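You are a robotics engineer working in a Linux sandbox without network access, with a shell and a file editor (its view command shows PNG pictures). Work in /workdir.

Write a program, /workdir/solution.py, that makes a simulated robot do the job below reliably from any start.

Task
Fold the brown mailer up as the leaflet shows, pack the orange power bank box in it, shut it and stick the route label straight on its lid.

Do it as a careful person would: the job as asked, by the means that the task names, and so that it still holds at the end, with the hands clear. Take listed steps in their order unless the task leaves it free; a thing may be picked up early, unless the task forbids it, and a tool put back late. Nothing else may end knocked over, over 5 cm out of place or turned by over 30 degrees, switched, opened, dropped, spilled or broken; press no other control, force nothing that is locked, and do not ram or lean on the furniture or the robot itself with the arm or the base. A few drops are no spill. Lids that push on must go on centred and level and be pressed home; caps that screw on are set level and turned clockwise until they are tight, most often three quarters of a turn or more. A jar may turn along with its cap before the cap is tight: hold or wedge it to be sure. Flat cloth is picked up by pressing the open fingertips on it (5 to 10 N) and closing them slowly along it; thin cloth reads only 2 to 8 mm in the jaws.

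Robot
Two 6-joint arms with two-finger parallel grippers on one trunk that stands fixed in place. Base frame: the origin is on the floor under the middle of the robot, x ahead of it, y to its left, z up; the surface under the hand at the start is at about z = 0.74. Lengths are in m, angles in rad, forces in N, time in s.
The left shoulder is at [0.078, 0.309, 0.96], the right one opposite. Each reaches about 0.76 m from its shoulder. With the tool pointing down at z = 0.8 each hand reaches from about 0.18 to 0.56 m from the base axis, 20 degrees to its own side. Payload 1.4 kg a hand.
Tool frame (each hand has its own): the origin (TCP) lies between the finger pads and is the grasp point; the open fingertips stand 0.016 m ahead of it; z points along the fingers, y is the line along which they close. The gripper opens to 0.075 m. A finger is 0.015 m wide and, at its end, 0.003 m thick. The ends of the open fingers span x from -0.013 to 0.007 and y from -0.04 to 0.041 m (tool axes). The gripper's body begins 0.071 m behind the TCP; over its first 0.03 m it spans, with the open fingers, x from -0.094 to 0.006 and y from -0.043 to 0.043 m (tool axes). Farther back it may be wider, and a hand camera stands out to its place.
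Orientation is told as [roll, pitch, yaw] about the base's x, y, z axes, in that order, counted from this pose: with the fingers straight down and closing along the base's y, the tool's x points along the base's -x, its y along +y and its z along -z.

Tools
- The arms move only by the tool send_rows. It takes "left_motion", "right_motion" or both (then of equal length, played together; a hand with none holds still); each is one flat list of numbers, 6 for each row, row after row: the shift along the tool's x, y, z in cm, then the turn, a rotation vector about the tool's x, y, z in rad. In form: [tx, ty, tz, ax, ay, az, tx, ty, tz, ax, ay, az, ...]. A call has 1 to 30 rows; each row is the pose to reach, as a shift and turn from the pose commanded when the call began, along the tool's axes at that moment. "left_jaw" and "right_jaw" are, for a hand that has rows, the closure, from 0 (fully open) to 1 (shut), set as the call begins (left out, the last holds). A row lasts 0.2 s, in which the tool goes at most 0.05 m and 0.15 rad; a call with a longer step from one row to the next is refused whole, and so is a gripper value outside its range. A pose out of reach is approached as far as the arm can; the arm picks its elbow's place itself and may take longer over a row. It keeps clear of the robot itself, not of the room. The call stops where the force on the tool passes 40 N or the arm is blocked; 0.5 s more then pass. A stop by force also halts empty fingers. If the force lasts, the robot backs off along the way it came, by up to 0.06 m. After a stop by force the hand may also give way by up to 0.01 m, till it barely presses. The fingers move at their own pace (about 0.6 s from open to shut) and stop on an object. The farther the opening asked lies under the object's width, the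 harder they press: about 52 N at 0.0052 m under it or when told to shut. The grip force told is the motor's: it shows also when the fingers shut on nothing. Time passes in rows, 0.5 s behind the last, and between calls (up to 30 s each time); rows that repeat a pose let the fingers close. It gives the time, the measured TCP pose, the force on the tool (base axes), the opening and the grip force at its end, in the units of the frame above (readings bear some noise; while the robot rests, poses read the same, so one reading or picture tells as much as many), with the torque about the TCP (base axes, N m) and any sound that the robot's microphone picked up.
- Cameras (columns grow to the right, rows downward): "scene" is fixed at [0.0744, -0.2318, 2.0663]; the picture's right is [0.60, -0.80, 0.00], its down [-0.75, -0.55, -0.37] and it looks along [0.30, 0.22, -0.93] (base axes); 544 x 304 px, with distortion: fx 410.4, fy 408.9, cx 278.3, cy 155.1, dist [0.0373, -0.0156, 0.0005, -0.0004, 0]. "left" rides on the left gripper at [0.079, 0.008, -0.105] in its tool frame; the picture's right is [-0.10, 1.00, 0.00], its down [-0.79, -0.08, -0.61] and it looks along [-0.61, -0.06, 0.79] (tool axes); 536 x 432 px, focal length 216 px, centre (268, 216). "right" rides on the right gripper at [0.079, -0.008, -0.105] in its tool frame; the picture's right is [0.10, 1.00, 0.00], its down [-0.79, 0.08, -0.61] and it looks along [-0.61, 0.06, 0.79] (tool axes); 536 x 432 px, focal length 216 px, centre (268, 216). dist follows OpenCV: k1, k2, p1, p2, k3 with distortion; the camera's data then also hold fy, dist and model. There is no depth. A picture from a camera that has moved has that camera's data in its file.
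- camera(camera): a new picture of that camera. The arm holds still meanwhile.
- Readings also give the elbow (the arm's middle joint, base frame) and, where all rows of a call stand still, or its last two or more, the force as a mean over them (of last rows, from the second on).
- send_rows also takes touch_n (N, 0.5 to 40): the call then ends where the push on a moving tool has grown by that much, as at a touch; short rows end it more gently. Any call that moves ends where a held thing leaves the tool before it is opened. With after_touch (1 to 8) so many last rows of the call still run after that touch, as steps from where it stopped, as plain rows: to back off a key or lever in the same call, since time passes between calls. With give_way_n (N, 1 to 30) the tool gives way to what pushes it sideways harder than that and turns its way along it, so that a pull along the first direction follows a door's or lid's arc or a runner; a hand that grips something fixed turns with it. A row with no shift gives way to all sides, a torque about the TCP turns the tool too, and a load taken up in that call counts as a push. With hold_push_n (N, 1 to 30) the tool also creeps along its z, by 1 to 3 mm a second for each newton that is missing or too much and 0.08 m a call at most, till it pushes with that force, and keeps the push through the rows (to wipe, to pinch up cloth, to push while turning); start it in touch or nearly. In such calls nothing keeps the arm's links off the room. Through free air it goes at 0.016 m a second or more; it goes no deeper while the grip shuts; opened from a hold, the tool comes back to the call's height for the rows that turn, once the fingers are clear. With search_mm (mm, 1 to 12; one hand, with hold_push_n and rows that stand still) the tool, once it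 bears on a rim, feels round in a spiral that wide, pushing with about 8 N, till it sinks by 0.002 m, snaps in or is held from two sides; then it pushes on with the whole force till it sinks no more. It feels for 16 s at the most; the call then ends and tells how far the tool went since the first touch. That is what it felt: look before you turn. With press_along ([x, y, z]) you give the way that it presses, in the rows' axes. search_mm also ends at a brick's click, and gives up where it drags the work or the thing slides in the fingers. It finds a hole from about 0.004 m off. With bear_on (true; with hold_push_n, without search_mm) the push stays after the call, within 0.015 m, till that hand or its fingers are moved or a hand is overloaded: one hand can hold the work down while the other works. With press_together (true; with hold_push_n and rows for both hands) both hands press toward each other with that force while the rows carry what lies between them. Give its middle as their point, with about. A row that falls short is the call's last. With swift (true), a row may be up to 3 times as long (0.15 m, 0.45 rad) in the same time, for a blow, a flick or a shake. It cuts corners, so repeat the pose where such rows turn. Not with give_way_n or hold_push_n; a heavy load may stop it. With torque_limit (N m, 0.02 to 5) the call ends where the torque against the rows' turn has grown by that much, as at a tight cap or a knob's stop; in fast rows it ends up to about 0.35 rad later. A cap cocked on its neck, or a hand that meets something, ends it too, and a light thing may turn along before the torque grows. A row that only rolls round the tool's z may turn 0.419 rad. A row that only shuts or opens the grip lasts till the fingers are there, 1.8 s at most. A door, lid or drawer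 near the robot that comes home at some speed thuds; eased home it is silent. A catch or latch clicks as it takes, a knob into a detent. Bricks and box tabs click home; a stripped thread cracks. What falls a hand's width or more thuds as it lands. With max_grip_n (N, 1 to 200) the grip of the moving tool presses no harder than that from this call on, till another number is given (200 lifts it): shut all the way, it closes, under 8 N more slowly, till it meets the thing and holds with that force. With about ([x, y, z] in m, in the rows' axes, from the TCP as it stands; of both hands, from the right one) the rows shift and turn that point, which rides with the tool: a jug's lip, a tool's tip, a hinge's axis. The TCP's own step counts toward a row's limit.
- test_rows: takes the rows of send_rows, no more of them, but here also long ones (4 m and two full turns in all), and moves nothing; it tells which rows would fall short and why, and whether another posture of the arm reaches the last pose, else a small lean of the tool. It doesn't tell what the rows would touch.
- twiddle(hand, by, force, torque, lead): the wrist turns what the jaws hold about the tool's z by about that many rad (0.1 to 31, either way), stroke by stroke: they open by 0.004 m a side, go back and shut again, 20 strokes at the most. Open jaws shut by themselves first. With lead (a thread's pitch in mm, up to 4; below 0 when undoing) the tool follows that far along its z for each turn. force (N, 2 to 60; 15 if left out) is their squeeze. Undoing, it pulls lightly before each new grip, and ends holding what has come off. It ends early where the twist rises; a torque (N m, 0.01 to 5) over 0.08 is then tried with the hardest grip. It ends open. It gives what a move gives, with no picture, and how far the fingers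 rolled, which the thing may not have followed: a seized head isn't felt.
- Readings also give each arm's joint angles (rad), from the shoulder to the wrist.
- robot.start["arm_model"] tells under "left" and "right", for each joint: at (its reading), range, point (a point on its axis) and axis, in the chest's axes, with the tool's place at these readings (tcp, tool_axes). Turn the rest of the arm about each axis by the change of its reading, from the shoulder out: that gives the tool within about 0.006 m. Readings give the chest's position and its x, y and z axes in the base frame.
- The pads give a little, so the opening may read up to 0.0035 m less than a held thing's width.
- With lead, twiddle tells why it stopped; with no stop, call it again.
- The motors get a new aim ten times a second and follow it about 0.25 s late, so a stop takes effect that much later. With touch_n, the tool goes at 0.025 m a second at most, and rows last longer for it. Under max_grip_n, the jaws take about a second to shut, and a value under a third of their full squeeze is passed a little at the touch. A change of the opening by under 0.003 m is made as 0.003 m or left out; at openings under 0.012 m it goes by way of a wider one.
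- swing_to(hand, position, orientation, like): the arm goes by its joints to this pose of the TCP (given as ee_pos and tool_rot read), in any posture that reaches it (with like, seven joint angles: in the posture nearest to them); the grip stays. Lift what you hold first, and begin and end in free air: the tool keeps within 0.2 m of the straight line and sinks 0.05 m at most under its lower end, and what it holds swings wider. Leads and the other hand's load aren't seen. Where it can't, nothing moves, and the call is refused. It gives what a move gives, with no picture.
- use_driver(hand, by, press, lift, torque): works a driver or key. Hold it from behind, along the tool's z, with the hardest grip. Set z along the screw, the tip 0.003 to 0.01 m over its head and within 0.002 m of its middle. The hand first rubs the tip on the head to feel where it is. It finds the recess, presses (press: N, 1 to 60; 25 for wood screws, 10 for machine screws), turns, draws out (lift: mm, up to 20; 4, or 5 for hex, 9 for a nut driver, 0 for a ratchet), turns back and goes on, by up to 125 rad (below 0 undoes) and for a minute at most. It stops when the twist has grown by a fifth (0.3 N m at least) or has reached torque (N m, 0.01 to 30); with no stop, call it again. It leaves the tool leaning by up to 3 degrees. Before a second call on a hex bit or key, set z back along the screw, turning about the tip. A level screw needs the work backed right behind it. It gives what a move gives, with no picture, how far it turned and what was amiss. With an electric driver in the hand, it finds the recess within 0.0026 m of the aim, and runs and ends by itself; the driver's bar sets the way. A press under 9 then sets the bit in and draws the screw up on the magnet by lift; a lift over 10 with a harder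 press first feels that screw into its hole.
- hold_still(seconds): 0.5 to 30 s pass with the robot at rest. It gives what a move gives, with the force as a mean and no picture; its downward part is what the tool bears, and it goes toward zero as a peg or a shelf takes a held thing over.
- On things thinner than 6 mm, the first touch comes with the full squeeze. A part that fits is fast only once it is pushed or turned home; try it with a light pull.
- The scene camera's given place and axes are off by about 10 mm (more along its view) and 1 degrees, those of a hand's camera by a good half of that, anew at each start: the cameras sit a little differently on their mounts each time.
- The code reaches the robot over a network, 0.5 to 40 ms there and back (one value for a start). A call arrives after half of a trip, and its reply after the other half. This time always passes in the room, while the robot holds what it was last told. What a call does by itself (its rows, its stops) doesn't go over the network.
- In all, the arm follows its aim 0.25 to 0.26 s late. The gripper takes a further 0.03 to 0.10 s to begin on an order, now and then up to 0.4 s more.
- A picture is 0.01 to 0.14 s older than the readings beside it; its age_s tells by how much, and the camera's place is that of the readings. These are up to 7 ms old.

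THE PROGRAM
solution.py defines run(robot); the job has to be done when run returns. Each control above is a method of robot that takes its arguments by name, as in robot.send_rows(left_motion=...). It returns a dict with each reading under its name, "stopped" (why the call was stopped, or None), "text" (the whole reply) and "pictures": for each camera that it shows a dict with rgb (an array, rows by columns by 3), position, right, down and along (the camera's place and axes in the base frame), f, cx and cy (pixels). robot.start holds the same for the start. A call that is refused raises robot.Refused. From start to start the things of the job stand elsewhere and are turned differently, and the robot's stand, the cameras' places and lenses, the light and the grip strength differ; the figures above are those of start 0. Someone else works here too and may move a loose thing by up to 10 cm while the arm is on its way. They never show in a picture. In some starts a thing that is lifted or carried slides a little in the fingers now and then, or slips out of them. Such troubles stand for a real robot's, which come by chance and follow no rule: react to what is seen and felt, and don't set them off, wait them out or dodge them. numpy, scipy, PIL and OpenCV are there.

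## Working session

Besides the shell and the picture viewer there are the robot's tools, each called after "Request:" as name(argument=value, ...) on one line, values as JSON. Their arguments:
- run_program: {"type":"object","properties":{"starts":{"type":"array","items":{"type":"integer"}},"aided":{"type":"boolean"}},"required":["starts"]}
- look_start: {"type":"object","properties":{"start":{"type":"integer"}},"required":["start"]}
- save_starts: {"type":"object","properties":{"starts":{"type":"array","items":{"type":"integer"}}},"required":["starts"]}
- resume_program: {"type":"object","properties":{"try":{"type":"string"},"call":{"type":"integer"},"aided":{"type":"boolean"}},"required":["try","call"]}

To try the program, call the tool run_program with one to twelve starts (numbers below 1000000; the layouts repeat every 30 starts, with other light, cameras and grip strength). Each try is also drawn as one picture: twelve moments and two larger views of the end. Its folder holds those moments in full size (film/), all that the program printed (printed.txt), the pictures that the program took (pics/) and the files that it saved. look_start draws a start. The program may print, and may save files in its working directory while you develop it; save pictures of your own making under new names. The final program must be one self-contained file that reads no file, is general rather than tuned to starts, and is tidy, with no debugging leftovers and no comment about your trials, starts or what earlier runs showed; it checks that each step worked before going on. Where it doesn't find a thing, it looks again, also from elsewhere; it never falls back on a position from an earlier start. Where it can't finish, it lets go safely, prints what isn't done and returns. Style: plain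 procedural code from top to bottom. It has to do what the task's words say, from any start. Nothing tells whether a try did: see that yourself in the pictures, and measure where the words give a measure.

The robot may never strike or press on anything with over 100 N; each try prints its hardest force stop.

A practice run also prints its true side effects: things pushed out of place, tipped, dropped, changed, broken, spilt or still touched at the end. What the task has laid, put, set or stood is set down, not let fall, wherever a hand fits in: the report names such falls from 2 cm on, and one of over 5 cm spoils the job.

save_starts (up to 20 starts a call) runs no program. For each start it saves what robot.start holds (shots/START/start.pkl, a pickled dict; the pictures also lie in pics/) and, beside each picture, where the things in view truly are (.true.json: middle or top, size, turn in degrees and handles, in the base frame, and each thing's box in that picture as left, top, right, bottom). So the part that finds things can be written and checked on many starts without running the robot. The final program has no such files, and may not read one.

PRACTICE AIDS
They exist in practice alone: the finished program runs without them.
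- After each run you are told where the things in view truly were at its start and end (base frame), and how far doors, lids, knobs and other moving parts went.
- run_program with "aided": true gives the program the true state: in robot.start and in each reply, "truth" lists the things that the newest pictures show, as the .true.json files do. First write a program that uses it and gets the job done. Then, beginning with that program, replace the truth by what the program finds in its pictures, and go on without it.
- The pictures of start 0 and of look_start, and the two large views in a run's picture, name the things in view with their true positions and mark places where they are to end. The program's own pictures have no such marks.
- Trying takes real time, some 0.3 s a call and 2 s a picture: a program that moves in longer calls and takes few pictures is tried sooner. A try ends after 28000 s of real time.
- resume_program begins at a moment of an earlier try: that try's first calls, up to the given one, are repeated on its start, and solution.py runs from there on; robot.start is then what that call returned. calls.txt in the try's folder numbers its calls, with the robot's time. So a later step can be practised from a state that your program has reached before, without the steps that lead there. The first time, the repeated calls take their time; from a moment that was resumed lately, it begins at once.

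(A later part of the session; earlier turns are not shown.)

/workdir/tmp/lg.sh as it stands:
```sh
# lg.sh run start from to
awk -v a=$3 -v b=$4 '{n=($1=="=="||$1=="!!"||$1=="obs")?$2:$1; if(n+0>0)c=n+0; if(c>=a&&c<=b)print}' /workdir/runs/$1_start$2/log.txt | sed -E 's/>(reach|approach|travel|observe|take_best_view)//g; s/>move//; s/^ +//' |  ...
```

```bash
cd /workdir; wc -l src/*.py; grep '^==\|^!!' runs/113_start233/log.txt | tail -60
```

```text
   217 src/a_geometry.py
   184 src/b_arm.py
   395 src/c_motion.py
   371 src/d_vision.py
   107 src/e_room.py
   157 src/f_calibrate.py
   235 src/g_observe.py
   257 src/h_carry.py
   163 src/i_walls.py
   313 src/j_sides.py
   123 src/k_bank.py
   280 src/l_lid.py
   151 src/m_label.py
    66 src/n_run.py
  3019 total
== 691 open_lid at (421,126,-80) t=1178 cpu=2
== 710 open_lid at (424,112,-78) t=1243 cpu=4
== 730 open_lid at (461,119,-58) t=1308 cpu=7
== 750 open_lid at (486,133,-41) t=1371 cpu=10
== 770 carry_by_side (425,130,-82) at (512,147,-24) t=1434 cpu=15
!! 774 carry_by_side went wrong: the mailer was moved
== 786 open_lid at (549,134,-18) t=1466 cpu=18
== 805 carry_by_side (425,130,-82) at (574,144,-26) t=1529 cpu=23
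!! 811 carry_by_side went wrong: the mailer was moved
== 823 carry_by_side (445,190,-112) at (585,181,-41) t=1564 cpu=82
!! 829 carry_by_side went wrong: the mailer was moved
== 841 open_lid at (615,208,-58) t=1625 cpu=85
== 860 carry_by_side (485,50,-82) at (630,199,-69) t=1688 cpu=113
!! 867 carry_by_side went wrong: the left hand got no proper grip
== 879 carry_by_side (445,230,-102) at (611,154,-47) t=1750 cpu=175
!! 883 carry_by_side went wrong: the mailer was moved
== 896 open_lid at (632,120,-39) t=1810 cpu=177
== 916 carry_by_side (505,170,-82) at (632,113,-37) t=1871 cpu=223
!! 921 carry_by_side went wrong: the mailer was moved
== 933 open_lid at (649,82,-27) t=1932 cpu=225
== 953 carry_by_side (445,170,-112) at (653,86,-30) t=1992 cpu=281
!! 953 carry_by_side went wrong: the left hand cannot reach its goal
== 966 carry_by_side (445,170,-112) at (654,86,-30) t=2045 cpu=334
!! 966 carry_by_side went wrong: the left hand cannot reach its goal
== 977 carry_by_side (425,190,-112) at (654,86,-31) t=2090 cpu=389
!! 977 carry_by_side went wrong: the left hand cannot reach its goal
== 988 carry_by_side (445,130,-112) at (654,86,-30) t=2136 cpu=448
!! 988 carry_by_side went wrong: the left hand cannot reach its goal
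== 999 carry_by_side (525,110,-82) at (654,86,-31) t=2182 cpu=489
!! 999 carry_by_side went wrong: the left hand cannot reach its goal
== 1010 carry_by_side (445,170,-112) at (653,86,-31) t=2227 cpu=545
!! 1010 carry_by_side went wrong: the left hand cannot reach its goal
== 1021 carry_by_side (445,170,-112) at (654,86,-31) t=2272 cpu=599
!! 1021 carry_by_side went wrong: the left hand cannot reach its goal
== 1032 carry_by_side (525,90,-82) at (654,86,-31) t=2318 cpu=650
!! 1032 carry_by_side went wrong: the left hand cannot reach its goal
!! 1043 Not done: the mailer is not packed and shut
```

```bash
cd /workdir; cat src/l_lid.py
```

```text
# ---------------------------------------------------------------- the wings, the tuck flap and the lid
# One hand holds the lid by its tuck flap, and so folds that, while the other pushes a wing in.

LID = 99.7
SHUT = {'lid': 90.5, 'tuck': 88}
# Shutting: the angles of the lid and the tuck flap, how far up the flap it is pushed, and how hard each of them.
SHUTTING = ((14, 67, 29, 0, 1), (25, 73, 31, 0, 1.8), (35, 85, 34, 0, 2.7), (42, 98, 37, 1, 3.4),
            (45, 108, 39, 2, 4), (46, 115, 40, 2.8, 4.5), (47, 116, 40, 2.9, 4.5), (54, 116, 40, 3.5, 4.5),
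            (62, 114, 40, 4.2, 4.3), (70, 110, 28, 5, 4), (78, 108, 14, 6, 3.5))


def aimed(m, hand, p, bearing, rise, roll, push=(0, 0, 0)):
    """A shut fingertip at p. The hand stands toward a bearing in the mailer's frame, and its wrist is rolled so far."""
    fingers = -rotated(m.box[:3, :3], cos(rise) * (cos(bearing) * X + sin(bearing) * Y) + sin(rise) * Z)
    wrist = p - fingers * (TIP[2] + LINKS[5, 2]) - S.arm[hand].foot[:3, 3]
    return way(p, pointing(fingers, np.cross(np.cross(Z, wrist), fingers), roll), push=push)


def tuck_way(m, along, side, lean, tuck, lid, press=0, height=28):
    """Gripping the tuck flap, with it and the lid at some angles, and pressing the mailer onto the table."""
    grip = way(along * Y + LID * ray(lid) + height * ray(lid + tuck), across(lid + tuck, side, lean),
               push=-press * (cos(lid) * X + 0.6 * sin(lid) * Z))
    return placed(crease_frame(m, 'lid'), [grip])[0]


def beside_tuck(m, along, side, lean, tuck, lid):
    return shifted(tuck_way(m, along, side, lean, tuck, lid, height=58), back=8 + np.abs(lean) / 3)


def tuck_ways(m, slant, lid, tuck, **grip):
    begin = m.folds['tuck'] + 1.2 * slant, m.folds['lid'] - 0.2 * slant
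    ways = [beside_tuck(m, **grip, tuck=begin[0], lid=begin[1]), tuck_way(m, **grip, tuck=begin[0], lid=begin[1])]
    for share in np.linspace(0, 1, 6):
        angles = mix(m.folds['tuck'] + slant, tuck, share), mix(m.folds['lid'], lid, min(1, 2 * share))
        press = np.minimum(min(6.5, 25 * share), 4.6 / np.maximum(0.3, sin(sum(angles))))
        ways.append(tuck_way(m, **grip, tuck=angles[0], lid=angles[1], press=press))
    return ways


def untuck_ways(m, last, lid, tuck, **grip):
    """Easing the tuck flap back before it is let go; the last time, the lid is pulled up on the way."""
    rest = 0.735 * tuck - 18
    angles = [(85, -3, 4.5), (68, 12, 3.5), (58, 28, 2), (62, 8, 1)] if last else [(rest + 20, lid, 4), (rest, lid, 0)]
    return [tuck_way(m, **grip, tuck=a, lid=b, press=press) for a, b, press in angles] + [
        beside_tuck(m, **grip, tuck=angles[-1][0], lid=angles[-1][1])]


def plan_tuck(m, mark):
    hand, last = OTHER[WORKER[mark]], m.folds['wing' + OPPOSITE[mark]] > 70

    def rooms(slant, **k):
        ways = tuck_ways(m, slant, **k)
        return [ease(hand, ways + untuck_ways(m, last, **k), 10, blocks_of(m, 'front', 'outer')),
                ease(hand, ways[:2], 70, blocks_of(m, 'wing', 'lid', 'tuck')), 60 - 1.3 * np.abs(slant[:, 0]),
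                ease(hand, ways[-1:], 3, blocks_of(folded(m, {'lid': -16}), 'wing', 'lid'))]
    return search(rooms, 14, along=(-35, 0, 35), side=[1, -1], lean=(-60, 0, 60), slant=(-20, 5, 38), lid=(-22, -16, -10),
                  tuck=(104, 108, 112) if last else (60, 90, 105))


def wing_ways(m, mark, bearing_out, rise_out, roll_out, bearing, rise, roll):
    sign, T, begin = SIGN[mark], m.poses['lid'], min(m.folds['wing' + mark], 30)
    root = apply(T, [sign * 76.8, 166, 1.5])

    def toward(angle):
        return T[:3, :3] @ (sign * cos(angle) * X + sin(angle) * Z)

    def at(p, share, push=(0, 0, 0)):
        return aimed(m, WORKER[mark], root + p, 90 - sign * (90 + mix(bearing_out, bearing, share)),
                     mix(rise_out, rise, share), mix(roll_out, roll, share), push)

    return [at(far * toward(begin) + behind * toward(begin - 90), 0) for far, behind in ((85, 24), (38, 20))] + [
        at(35 * toward(angle) + 6 * toward(angle - 90), np.clip((angle - 30) / 110, 0, 1), toward(angle + 90) * angle / 70)
        for angle in [(begin + 40) / 2, *np.linspace(40, 163, 6)]]


def plan_wing(m, mark, holding):
    """`holding` is how the other hand holds the tuck flap."""
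    m = folded(m, {name: holding[name] for name in ('lid', 'tuck')})
    around = (blocks_of(m, 'lid', 'tuck', 'outer', 'top', 'front'),
              stance_at(OTHER[WORKER[mark]], tuck_ways(m, **holding)[-1:], 3))
    return search(lambda **k: [ease(WORKER[mark], wing_ways(m, mark, **k), 0, *around) + 4,
                               35 - abs(k['roll'] - k['roll_out'])[:, 0] / 5],
                  14, bearing_out=(-25, -5, 8), rise_out=(10, 30, 60), roll_out=(-110, 0, 110),
                  bearing=(0, 20, 50), rise=(0, 20, 50), roll=(-110, 0, 110))


def hold_tuck(hand, holding):
    """Grip the tuck flap, fold it, and lean the lid back by it."""
    park(OTHER[hand])
    ways = approach(hand, lambda m: tuck_ways(m, **holding), 70)
    S.unsure = {'lid': holding['lid'], 'tuck': 55}
    move({hand: ways[:2]}, 60)
    move({hand: ways[2:3]}, 30, {hand: 25})
    grasp(hand, 25, 1, 6)
    move({hand: ways[3:]}, 70)
    S.mailer = folded(S.mailer, {name: holding[name] for name in ('lid', 'tuck')})


def release_tuck(hand, held, last, slant, **holding):
    ways = untuck_ways(held, last, **holding)
    move({hand: ways[:-1]}, 60)
    set_jaws(hand, 24, 200)
    S.arm[hand].busy = False
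    move({hand: ways[-1:]})
    return {'tuck': (0.735 * holding['tuck'] - 17, 8), 'lid': (4 if last else -16, 7)}


def fold_wing(mark):
    hand, holder, name = WORKER[mark], OTHER[WORKER[mark]], 'wing' + mark
    holding, last = agreed(plan_tuck(S.mailer, mark)), S.mailer.folds['wing' + OPPOSITE[mark]] > 70
    hold_tuck(holder, holding)
    held, k = S.mailer, agreed(plan_wing(S.mailer, mark, holding))
    reach(hand, wing_ways(S.mailer, mark, **k), 0)
    observe({'lid': (holding['lid'], 5)}, 7)
    ways = wing_ways(S.mailer, mark, **k)
    S.unsure[name] = 85
    move({hand: ways[:5]}, 70)
    drive({hand: ways[5:] + ways[-1:]}, 10)
    wait(7)
    move({hand: [ways[7], ways[6], shifted(ways[5]), shifted(ways[5], 45 * SIGN[mark] * S.mailer.box[:3, 0])]}, 70)
    observe(release_tuck(holder, held, last, **holding) | {name: (90, 20)}, 5, HANDS)


def loose_wings():
    """The wings that stand out, or that lean out so far that they might land on top of their walls."""
    least = 87 + 3 * min(S.tries[shut_lid], 2) if S.tries[fold_wing] < 4 + S.tries[shut_lid] else 70
    return [mark for mark in SIGN if S.mailer.folds['wing' + mark] < least]


def touching(w, normal, off=0):
    """A waypoint in the middle of the card, shifted so that the shut fingertips just meet its face, or keep off it."""
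    reach_out = np.abs(normal @ w.R[..., :2]) @ [5, 2.8]
    return way(w.p + (CARD / 2 + off + reach_out[..., None]) * normal, w.R, push=w.push)


def heel_room(w, normal):
    """How far the fingers keep from a face that their tips touch, 25 mm behind those."""
    x, y, z = np.moveaxis(normal @ w.R, -1, 0)
    return -25 * z - 20 * np.maximum(x, 0) - 4 * np.abs(y)


def lid_ways(m, bearing, rise, roll):
    """The left fingertip follows the lid down, holds it against the other hand's push, and at last presses it home."""
    F, begin = crease_frame(m, 'lid'), m.folds['lid']
    steps = [(max(lid, begin), 43, push, 0 if push else 7 - lid / 9) for lid, _, _, push, _ in SHUTTING]
    return [touching(aimed(m, 'left', apply(F, 30 * Y + far * ray(lid)), bearing, rise, roll,
                           push * F[:3, :3] @ ray(lid + 90)), F[:3, :3] @ ray(lid - 90), off)
            for lid, far, push, off in [(begin, 43, 0, 16), *steps, (90, 50, 8, -2)]]


def tuck_in_ways(m, bearing, rise, roll):
    """The right fingertip pulls the lid down by its tuck flap, and bends that in till it is past the front wall."""
    F, begin = crease_frame(m, 'lid'), (m.folds['lid'], m.folds['tuck'])
    steps = [(max(lid, begin[0]), tuck, far, push, 0) for lid, tuck, far, _, push in SHUTTING]
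    ways = [touching(aimed(m, 'right', apply(F, 12 * Y + LID * ray(lid) + far * ray(lid + tuck)), bearing, rise, roll,
                           push * F[:3, :3] @ ray(lid + tuck + 90)), F[:3, :3] @ ray(lid + tuck - 90), off)
            for lid, tuck, far, push, off in [(*begin, 28, 0, 18), (*begin, 28, 0, 1), *steps]]
    return ways + [shifted(ways[-1], 22 * Z - 30 * m.box[:3, 1])]


def plan_shutting(m):
    stages = [blocks_of(folded(m, {'lid': lid, 'tuck': tuck})) for lid, tuck in
              ((m.folds['lid'], m.folds['tuck']), SHUTTING[1][:2], SHUTTING[-3][:2], (90, 90))]

    def left_rooms(**k):
        ways = lid_ways(m, **k)
        return [ease('left', ways)] + [ease('left', [ways[i]], 0, blocks) for i, blocks in zip((0, 2, -4, -1), stages)]

    def right_rooms(**k):
        ways, others = tuck_in_ways(m, **k), lid_ways(m, **left.options)
        return [ease('right', ways), 3 * heel_room(ways[1], -m.poses['tuck'][:3, 2])] + [
            ease('right', [ways[i]], 0, blocks, stance_at('left', [others[j]], 0))
            for i, j, blocks in zip((1, 3, -4, -2), (0, 2, -4, -2), stages)]

    left = search(left_rooms, bearing=(110, 165, 200), rise=(25, 50, 70), roll=(-110, 0, 110))
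    right = search(right_rooms, bearing=(-80, -55, -25), rise=(35, 46, 65), roll=(-110, 0, 110))
    return SimpleNamespace(room=min(left.room, right.room), options=(left.options, right.options))


def shut_lid():
    left, right = agreed(plan_shutting(S.mailer))
    reach('left', lid_ways(S.mailer, **left), 0)
    S.arm['left'].busy = True
    tucking = approach('right', lambda m: tuck_in_ways(m, **right), 0)
    S.arm['right'].busy = True
    following, before = lid_ways(S.mailer, **left), {name: S.mailer.folds[name] for name in SHUT}
    S.unsure = {'lid': 25, 'tuck': 75}
    move({'left': following[:1], 'right': tucking[:2]}, 50)
    for row, lid, tuck in ((0, 31, 88), (3, 46, 110)):
        drive({'left': following[row + 1:row + 4], 'right': tucking[row + 2:row + 5]}, 14, 40)
        observe({'lid': (lid, 7), 'tuck': (tuck, 8)}, 3, guesses=[before, before | {'lid': lid - 8}])
        if S.mailer.folds['lid'] < lid - 9 or S.mailer.folds['tuck'] < tuck - 17:
            raise Failed('the lid and its flap have not followed')
        m = folded(S.mailer, before)
        following, tucking = lid_ways(m, **left), tuck_in_ways(m, **right)
    S.unsure = {'lid': 75, 'tuck': 75}
    drive({'left': following[7:-1], 'right': tucking[8:-1]}, 14, 40)
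    check_arrival('left', 18)
    move({'right': tucking[-1:]}, 40)
    move({'left': following[-1:]}, 30)
    wait(8)
    move({'left': [shifted(following[-1], 55 * Z)]})
    S.arm['left'].busy = S.arm['right'].busy = False
    check_lid()


def check_lid():
    """Look at the lid from the side: it springs up unless its flap is tucked in."""
    S.mailer, S.unsure = folded(S.mailer, sprung(SHUT)), {'lid': 75, 'tuck': 75}
    take_best_view(HANDS, folded(S.mailer, {'lid': 82, 'tuck': 88}), {'lid': 8}, 28)
    observe({'lid': (72, 18), 'tuck': (75, 14)}, 8, guesses=[SHUT, {'lid': 10, 'tuck': 62}])
    if S.mailer.folds['lid'] < 80:
        raise Failed('the lid has not stayed shut')
    S.fixed |= SHUT | {'wing+': 90, 'wing-': 90}


def opening_ways(m, hand, bearing, rise, roll):
    """A shut fingertip slips under the tuck flap from the side, and lifts the lid by it."""
    F, begin, tuck = crease_frame(m, 'lid'), m.folds['lid'], m.folds['tuck'] - 3
    steps = [(begin, 125, 14), (begin, 52, 14), *[(lid, 52, 0) for lid in np.linspace(begin - 16, -8, 5)],
             (18, 52, 12), (18, 125, 12)]
    return [touching(aimed(m, hand, apply(F, LID * ray(lid) + 34 * ray(lid + tuck) - SIDE[hand] * along * Y),
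                           90 - SIDE[hand] * (90 + bearing), rise, roll), F[:3, :3] @ ray(lid + tuck + 90), off)
            for lid, along, off in steps]


def plan_opening(m, hand):
    def rooms(**k):
        ways = opening_ways(m, hand, **k)
        return [ease(hand, ways), ease(hand, ways[:2], 0, blocks_of(m)),
                ease(hand, ways[-2:], 0, blocks_of(folded(m, {'lid': 15})))]
    return search(rooms, 14, bearing=(5, 22, 45), rise=(-8, 0, 14), roll=(-60, 0, 60))


def open_lid():
    """Bend back a lid that has sprung half open. Little by little, so that its crease gives and the mailer stays put."""
    hand, plan = best_hand(plan_opening, S.mailer)
    k = agreed(plan)
    ways = approach(hand, lambda m: opening_ways(m, hand, **k), 0)
    S.unsure = {'lid': 25}
    move({hand: ways[:2]}, 60)
    for w in ways[2:-2]:
        drive({hand: [w]}, 8, 30)
        wait(7)
    move({hand: ways[-2:]}, 50)
    observe({'lid': (18, 14), 'wing+': (92, 8), 'wing-': (92, 8)}, 10, HANDS, [S.mailer.folds])


def station_for_lid():
    def plan_wings(m, mark):
        m = folded(m, {'wing+': 90, 'tuck': 48, 'lid': -16}) if mark == '-' else m
        holding = plan_tuck(m, mark)
        return min(holding, plan_wing(m, mark, holding.options), key=lambda plan: plan.room)

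    ready = {'wing+': 90, 'wing-': 90, 'tuck': 62, 'lid': 5}
    planners = [lambda m: plan_shutting(folded(m, ready)), lambda m: plan_label(folded(m, ready | SHUT))]
    planners += [functools.partial(plan_wings, mark=mark) for mark in loose_wings()]
    if not S.packed:
        planners.append(lambda m: best_hand(plan_packing, m)[1])
    return station(S.mailer, np.array([425, 130, -82]), planners)


def work_on_lid():
    if S.mailer.folds['lid'] > 80 and S.packed and S.tries[check_lid] < 3:
        return attempt(check_lid)
    if S.mailer.folds['lid'] > 28 and S.packed and S.failed_step != open_lid:
        return attempt(open_lid)
    if not S.packed or S.failed_step or S.last_step == open_lid:
        goal = station_for_lid()
        if goal is not S.mailer.box:
            return attempt(carry_by_side, goal)
    if S.arm['left'].busy:
        return attempt(let_go, 'left', 30, 65)
    if not S.packed:
        return attempt(pack_bank)
    if loose_wings():
        return attempt(fold_wing, loose_wings()[0])
    attempt(shut_lid)
```

```bash
cd /workdir; bash tmp/lg.sh 113 233 691 775 200
```

```text
== 691 open_lid at (421,126,-80) t=1178 cpu=2
plan 15 bearing=10 rise=8 roll=-1
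692 pack_and_shut:2989>open_lid l(-125,-54,85)e(0,0,-4)g0/35 fr=91 ba=91 li=52 tu=58 fe+=89 be+=90 ou+=90 to+=81 in+=98 wi+=89 fe-=90 be-=90 ou-=90 to-=85 in-=94 wi-=95 bank(419,128,758,101,0) label(4
obs 694 sl err(1,-0,-0) 
695 pack_and_shut:2989>open_lid l(-53,-56,88)e(-3,0,-1)g0/35 
696 pack_and_shut:2989>open_lid>drive l(-58,-26,129)e(2,1,-1)g0/35 li=30 box(2,-10,6) bank(410,123,759,107,0)
697 pack_and_shut:2989>open_lid>wait 
698 pack_and_shut:2989>open_lid>drive l(-56,-15,147)e(-0,-0,-1)g0/35 li=26 tilt3 bank(412,123,764,106,3)
699 pack_and_shut:2989>open_lid>wait tilt4
700 pack_and_shut:2989>open_lid>drive l(-52,-9,161)e(-2,0,-1)g0/35 box(-1,10,-5) tilt7 bank(419,127,769,101,7)
701 pack_and_shut:2989>open_lid>wait tilt7
702 pack_and_shut:2989>open_lid>drive l(-40,-8,173)e(-0,-1,1)g0/35 tu=57 box(-9,15,-9) tilt11 bank(433,138,775,93,11)
703 pack_and_shut:2989>open_lid>wait ba=90 tilt11
704 pack_and_shut:2989>open_lid>drive l(-36,-7,177)e(-2,-0,-1)g0/34 box(-8,14,-9) tilt12 bank(447,145,777,84,12)
705 pack_and_shut:2989>open_lid>wait li=24 tilt12
706 pack_and_shut:2989>open_lid l(-139,-9,148)e(2,1,-1)g0/35 li=40 box(37,-21,19) bank(421,114,758,103,0)
707 pack_and_shut:2989>open_lid r(29,-88,211)e(-6,2,0)g0/35 
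obs 710 slr err(-0,1,-0) wi-95/87
== 710 open_lid at (424,112,-78) t=1243 cpu=4
plan 15 bearing=21 rise=3 roll=17
711 pack_and_shut:2989>open_lid r(123,-47,112)e(-1,1,-2)g0/36 
obs 714 slr err(1,1,-0) wi-95/85
715 pack_and_shut:2989>open_lid r(57,-45,111)e(-0,-1,-3)g0/36 box(-3,1,-1) bank(421,117,758,102,0)
716 pack_and_shut:2989>open_lid>drive r(59,-18,145)e(-3,-1,-7)g0/35 li=24 tu=50 box(-2,-5,-3) bank(416,119,760,99,1)
717 pack_and_shut:2989>open_lid>wait 
718 pack_and_shut:2989>open_lid>drive r(54,-14,160)e(-1,0,-2)g0/35 li=22 box(2,7,5) tilt4 bank(423,117,764,103,4)
719 pack_and_shut:2989>open_lid>wait tilt4
720 pack_and_shut:2989>open_lid>drive r(51,-10,172)e(-0,-0,2)g0/35 li=20 tu=48 box(4,7,4) tilt6 bank(431,116,767,108,6)
721 pack_and_shut:2989>open_lid>wait tilt6
722 pack_and_shut:2989>open_lid>drive r(47,-13,177)e(1,1,3)g0/35 box(4,14,8) tilt7 bank(444,116,768,116,7)
723 pack_and_shut:2989>open_lid>wait tilt7
724 pack_and_shut:2989>open_lid>drive r(48,-16,186)e(2,2,8)g0/36 li=35 tu=54 box(-0,13,7) bank(458,120,758,123,0)
725 pack_and_shut:2989>open_lid>wait 
726 pack_and_shut:2989>open_lid r(98,-95,146)e(-1,-0,-2)g0/35 label(412,-184,822,-125,0)
727 pack_and_shut:2989>open_lid r(-1,-127,212)e(0,1,1)g0/35 label(411,-183,815,-125,0)
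obs 730 slr err(-0,-0,-0) 
== 730 open_lid at (461,119,-58) t=1308 cpu=7
plan 12 bearing=27 rise=-2 roll=8
731 pack_and_shut:2989>open_lid r(125,-43,122)e(-2,-1,-2)g0/36 
obs 734 slr err(-0,0,0) wi-95/91
735 pack_and_shut:2989>open_lid r(53,-40,123)e(-0,-2,-1)g0/35 
736 pack_and_shut:2989>open_lid>drive r(54,-15,153)e(-2,-3,-7)g0/36 li=20 tu=47
737 pack_and_shut:2989>open_lid>wait 
738 pack_and_shut:2989>open_lid>drive r(48,-10,169)e(0,1,3)g0/36 li=17 tu=45 box(2,6,4) tilt3 bank(463,122,763,126,3)
739 pack_and_shut:2989>open_lid>wait tilt3
740 pack_and_shut:2989>open_lid>drive r(50,-8,170)e(-0,-0,-1)g0/36 box(-0,6,3) tilt3 bank(467,126,762,129,3)
741 pack_and_shut:2989>open_lid>wait tilt3
742 pack_and_shut:2989>open_lid>drive r(50,-6,174)e(1,-1,-1)g0/35 li=14 box(2,7,4) tilt3 bank(474,128,763,134,3)
743 pack_and_shut:2989>open_lid>wait tilt3
744 pack_and_shut:2989>open_lid>drive r(50,-4,178)e(2,-1,-0)g0/36 tu=44 box(3,8,5) tilt3 bank(482,131,763,139,3)
745 pack_and_shut:2989>open_lid>wait tilt3
746 pack_and_shut:2989>open_lid r(103,-83,148)e(0,0,1)g0/35 li=29 tu=53 box(-3,3,2) bank(483,134,758,140,0)
747 pack_and_shut:2989>open_lid r(23,-121,223)e(1,1,4)g0/35 
obs 750 slr err(0,-1,-1) wi-95/85
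== 750 open_lid at (486,133,-41) t=1371 cpu=10
plan 19 bearing=45 rise=-2 roll=-34
751 pack_and_shut:2989>open_lid r(125,-37,130)e(-1,-1,-4)g0/36 
obs 754 slr err(0,-1,-1) wi-95/79
755 pack_and_shut:2989>open_lid r(51,-31,135)e(-0,1,-3)g0/35 
756 pack_and_shut:2989>open_lid>drive r(53,-2,163)e(-1,-2,-7)g0/35 li=14 tu=49
757 pack_and_shut:2989>open_lid>wait tu=47
758 pack_and_shut:2989>open_lid>drive r(48,-7,178)e(1,0,4)g0/36 li=12 tu=43 box(5,11,7) bank(495,138,758,147,0)
759 pack_and_shut:2989>open_lid>wait 
760 pack_and_shut:2989>open_lid>drive r(46,-4,178)e(0,-1,1)g0/36 box(2,4,2) bank(498,140,758,149,0)
761 pack_and_shut:2989>open_lid>wait 
762 pack_and_shut:2989>open_lid>drive r(44,-4,177)e(-1,-0,-2)g0/36 box(2,6,4) bank(504,144,758,154,0)
763 pack_and_shut:2989>open_lid>wait 
764 pack_and_shut:2989>open_lid>drive r(43,-4,180)e(-0,-0,-1)g0/36 li=10 box(4,6,4) bank(510,148,758,157,0)
765 pack_and_shut:2989>open_lid>wait 
766 pack_and_shut:2989>open_lid r(93,-78,148)e(-2,1,-3)g0/36 li=25 tu=53
767 pack_and_shut:2989>open_lid r(-2,-96,200)e(-1,1,-1)g0/35 
obs 770 slr err(-0,-1,-1) wi+88/92
== 770 carry_by_side (425,130,-82) at (512,147,-24) t=1434 cpu=15
771 pack_and_shut:2989>carry_by_side>hold>seize_side>make_room>park r(-41,-719,237)e(1,-3,3)g0/35 
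772 pack_and_shut:2989>carry_by_side>hold>seize_side l(-113,4,81)e(-1,-3,1)g36/0 li=37 tu=62 box(28,0,4) bank(535,136,758,162,0)
obs 774 sl err(-5,-1,-1) li37/29 tu62/54 wi+88/92
!! 774 carry_by_side went wrong: the mailer was moved
775 pack_and_shut:2989>with_both_hands>back_off l(-113,4,81)e(0,-3,1)g36/0 
```

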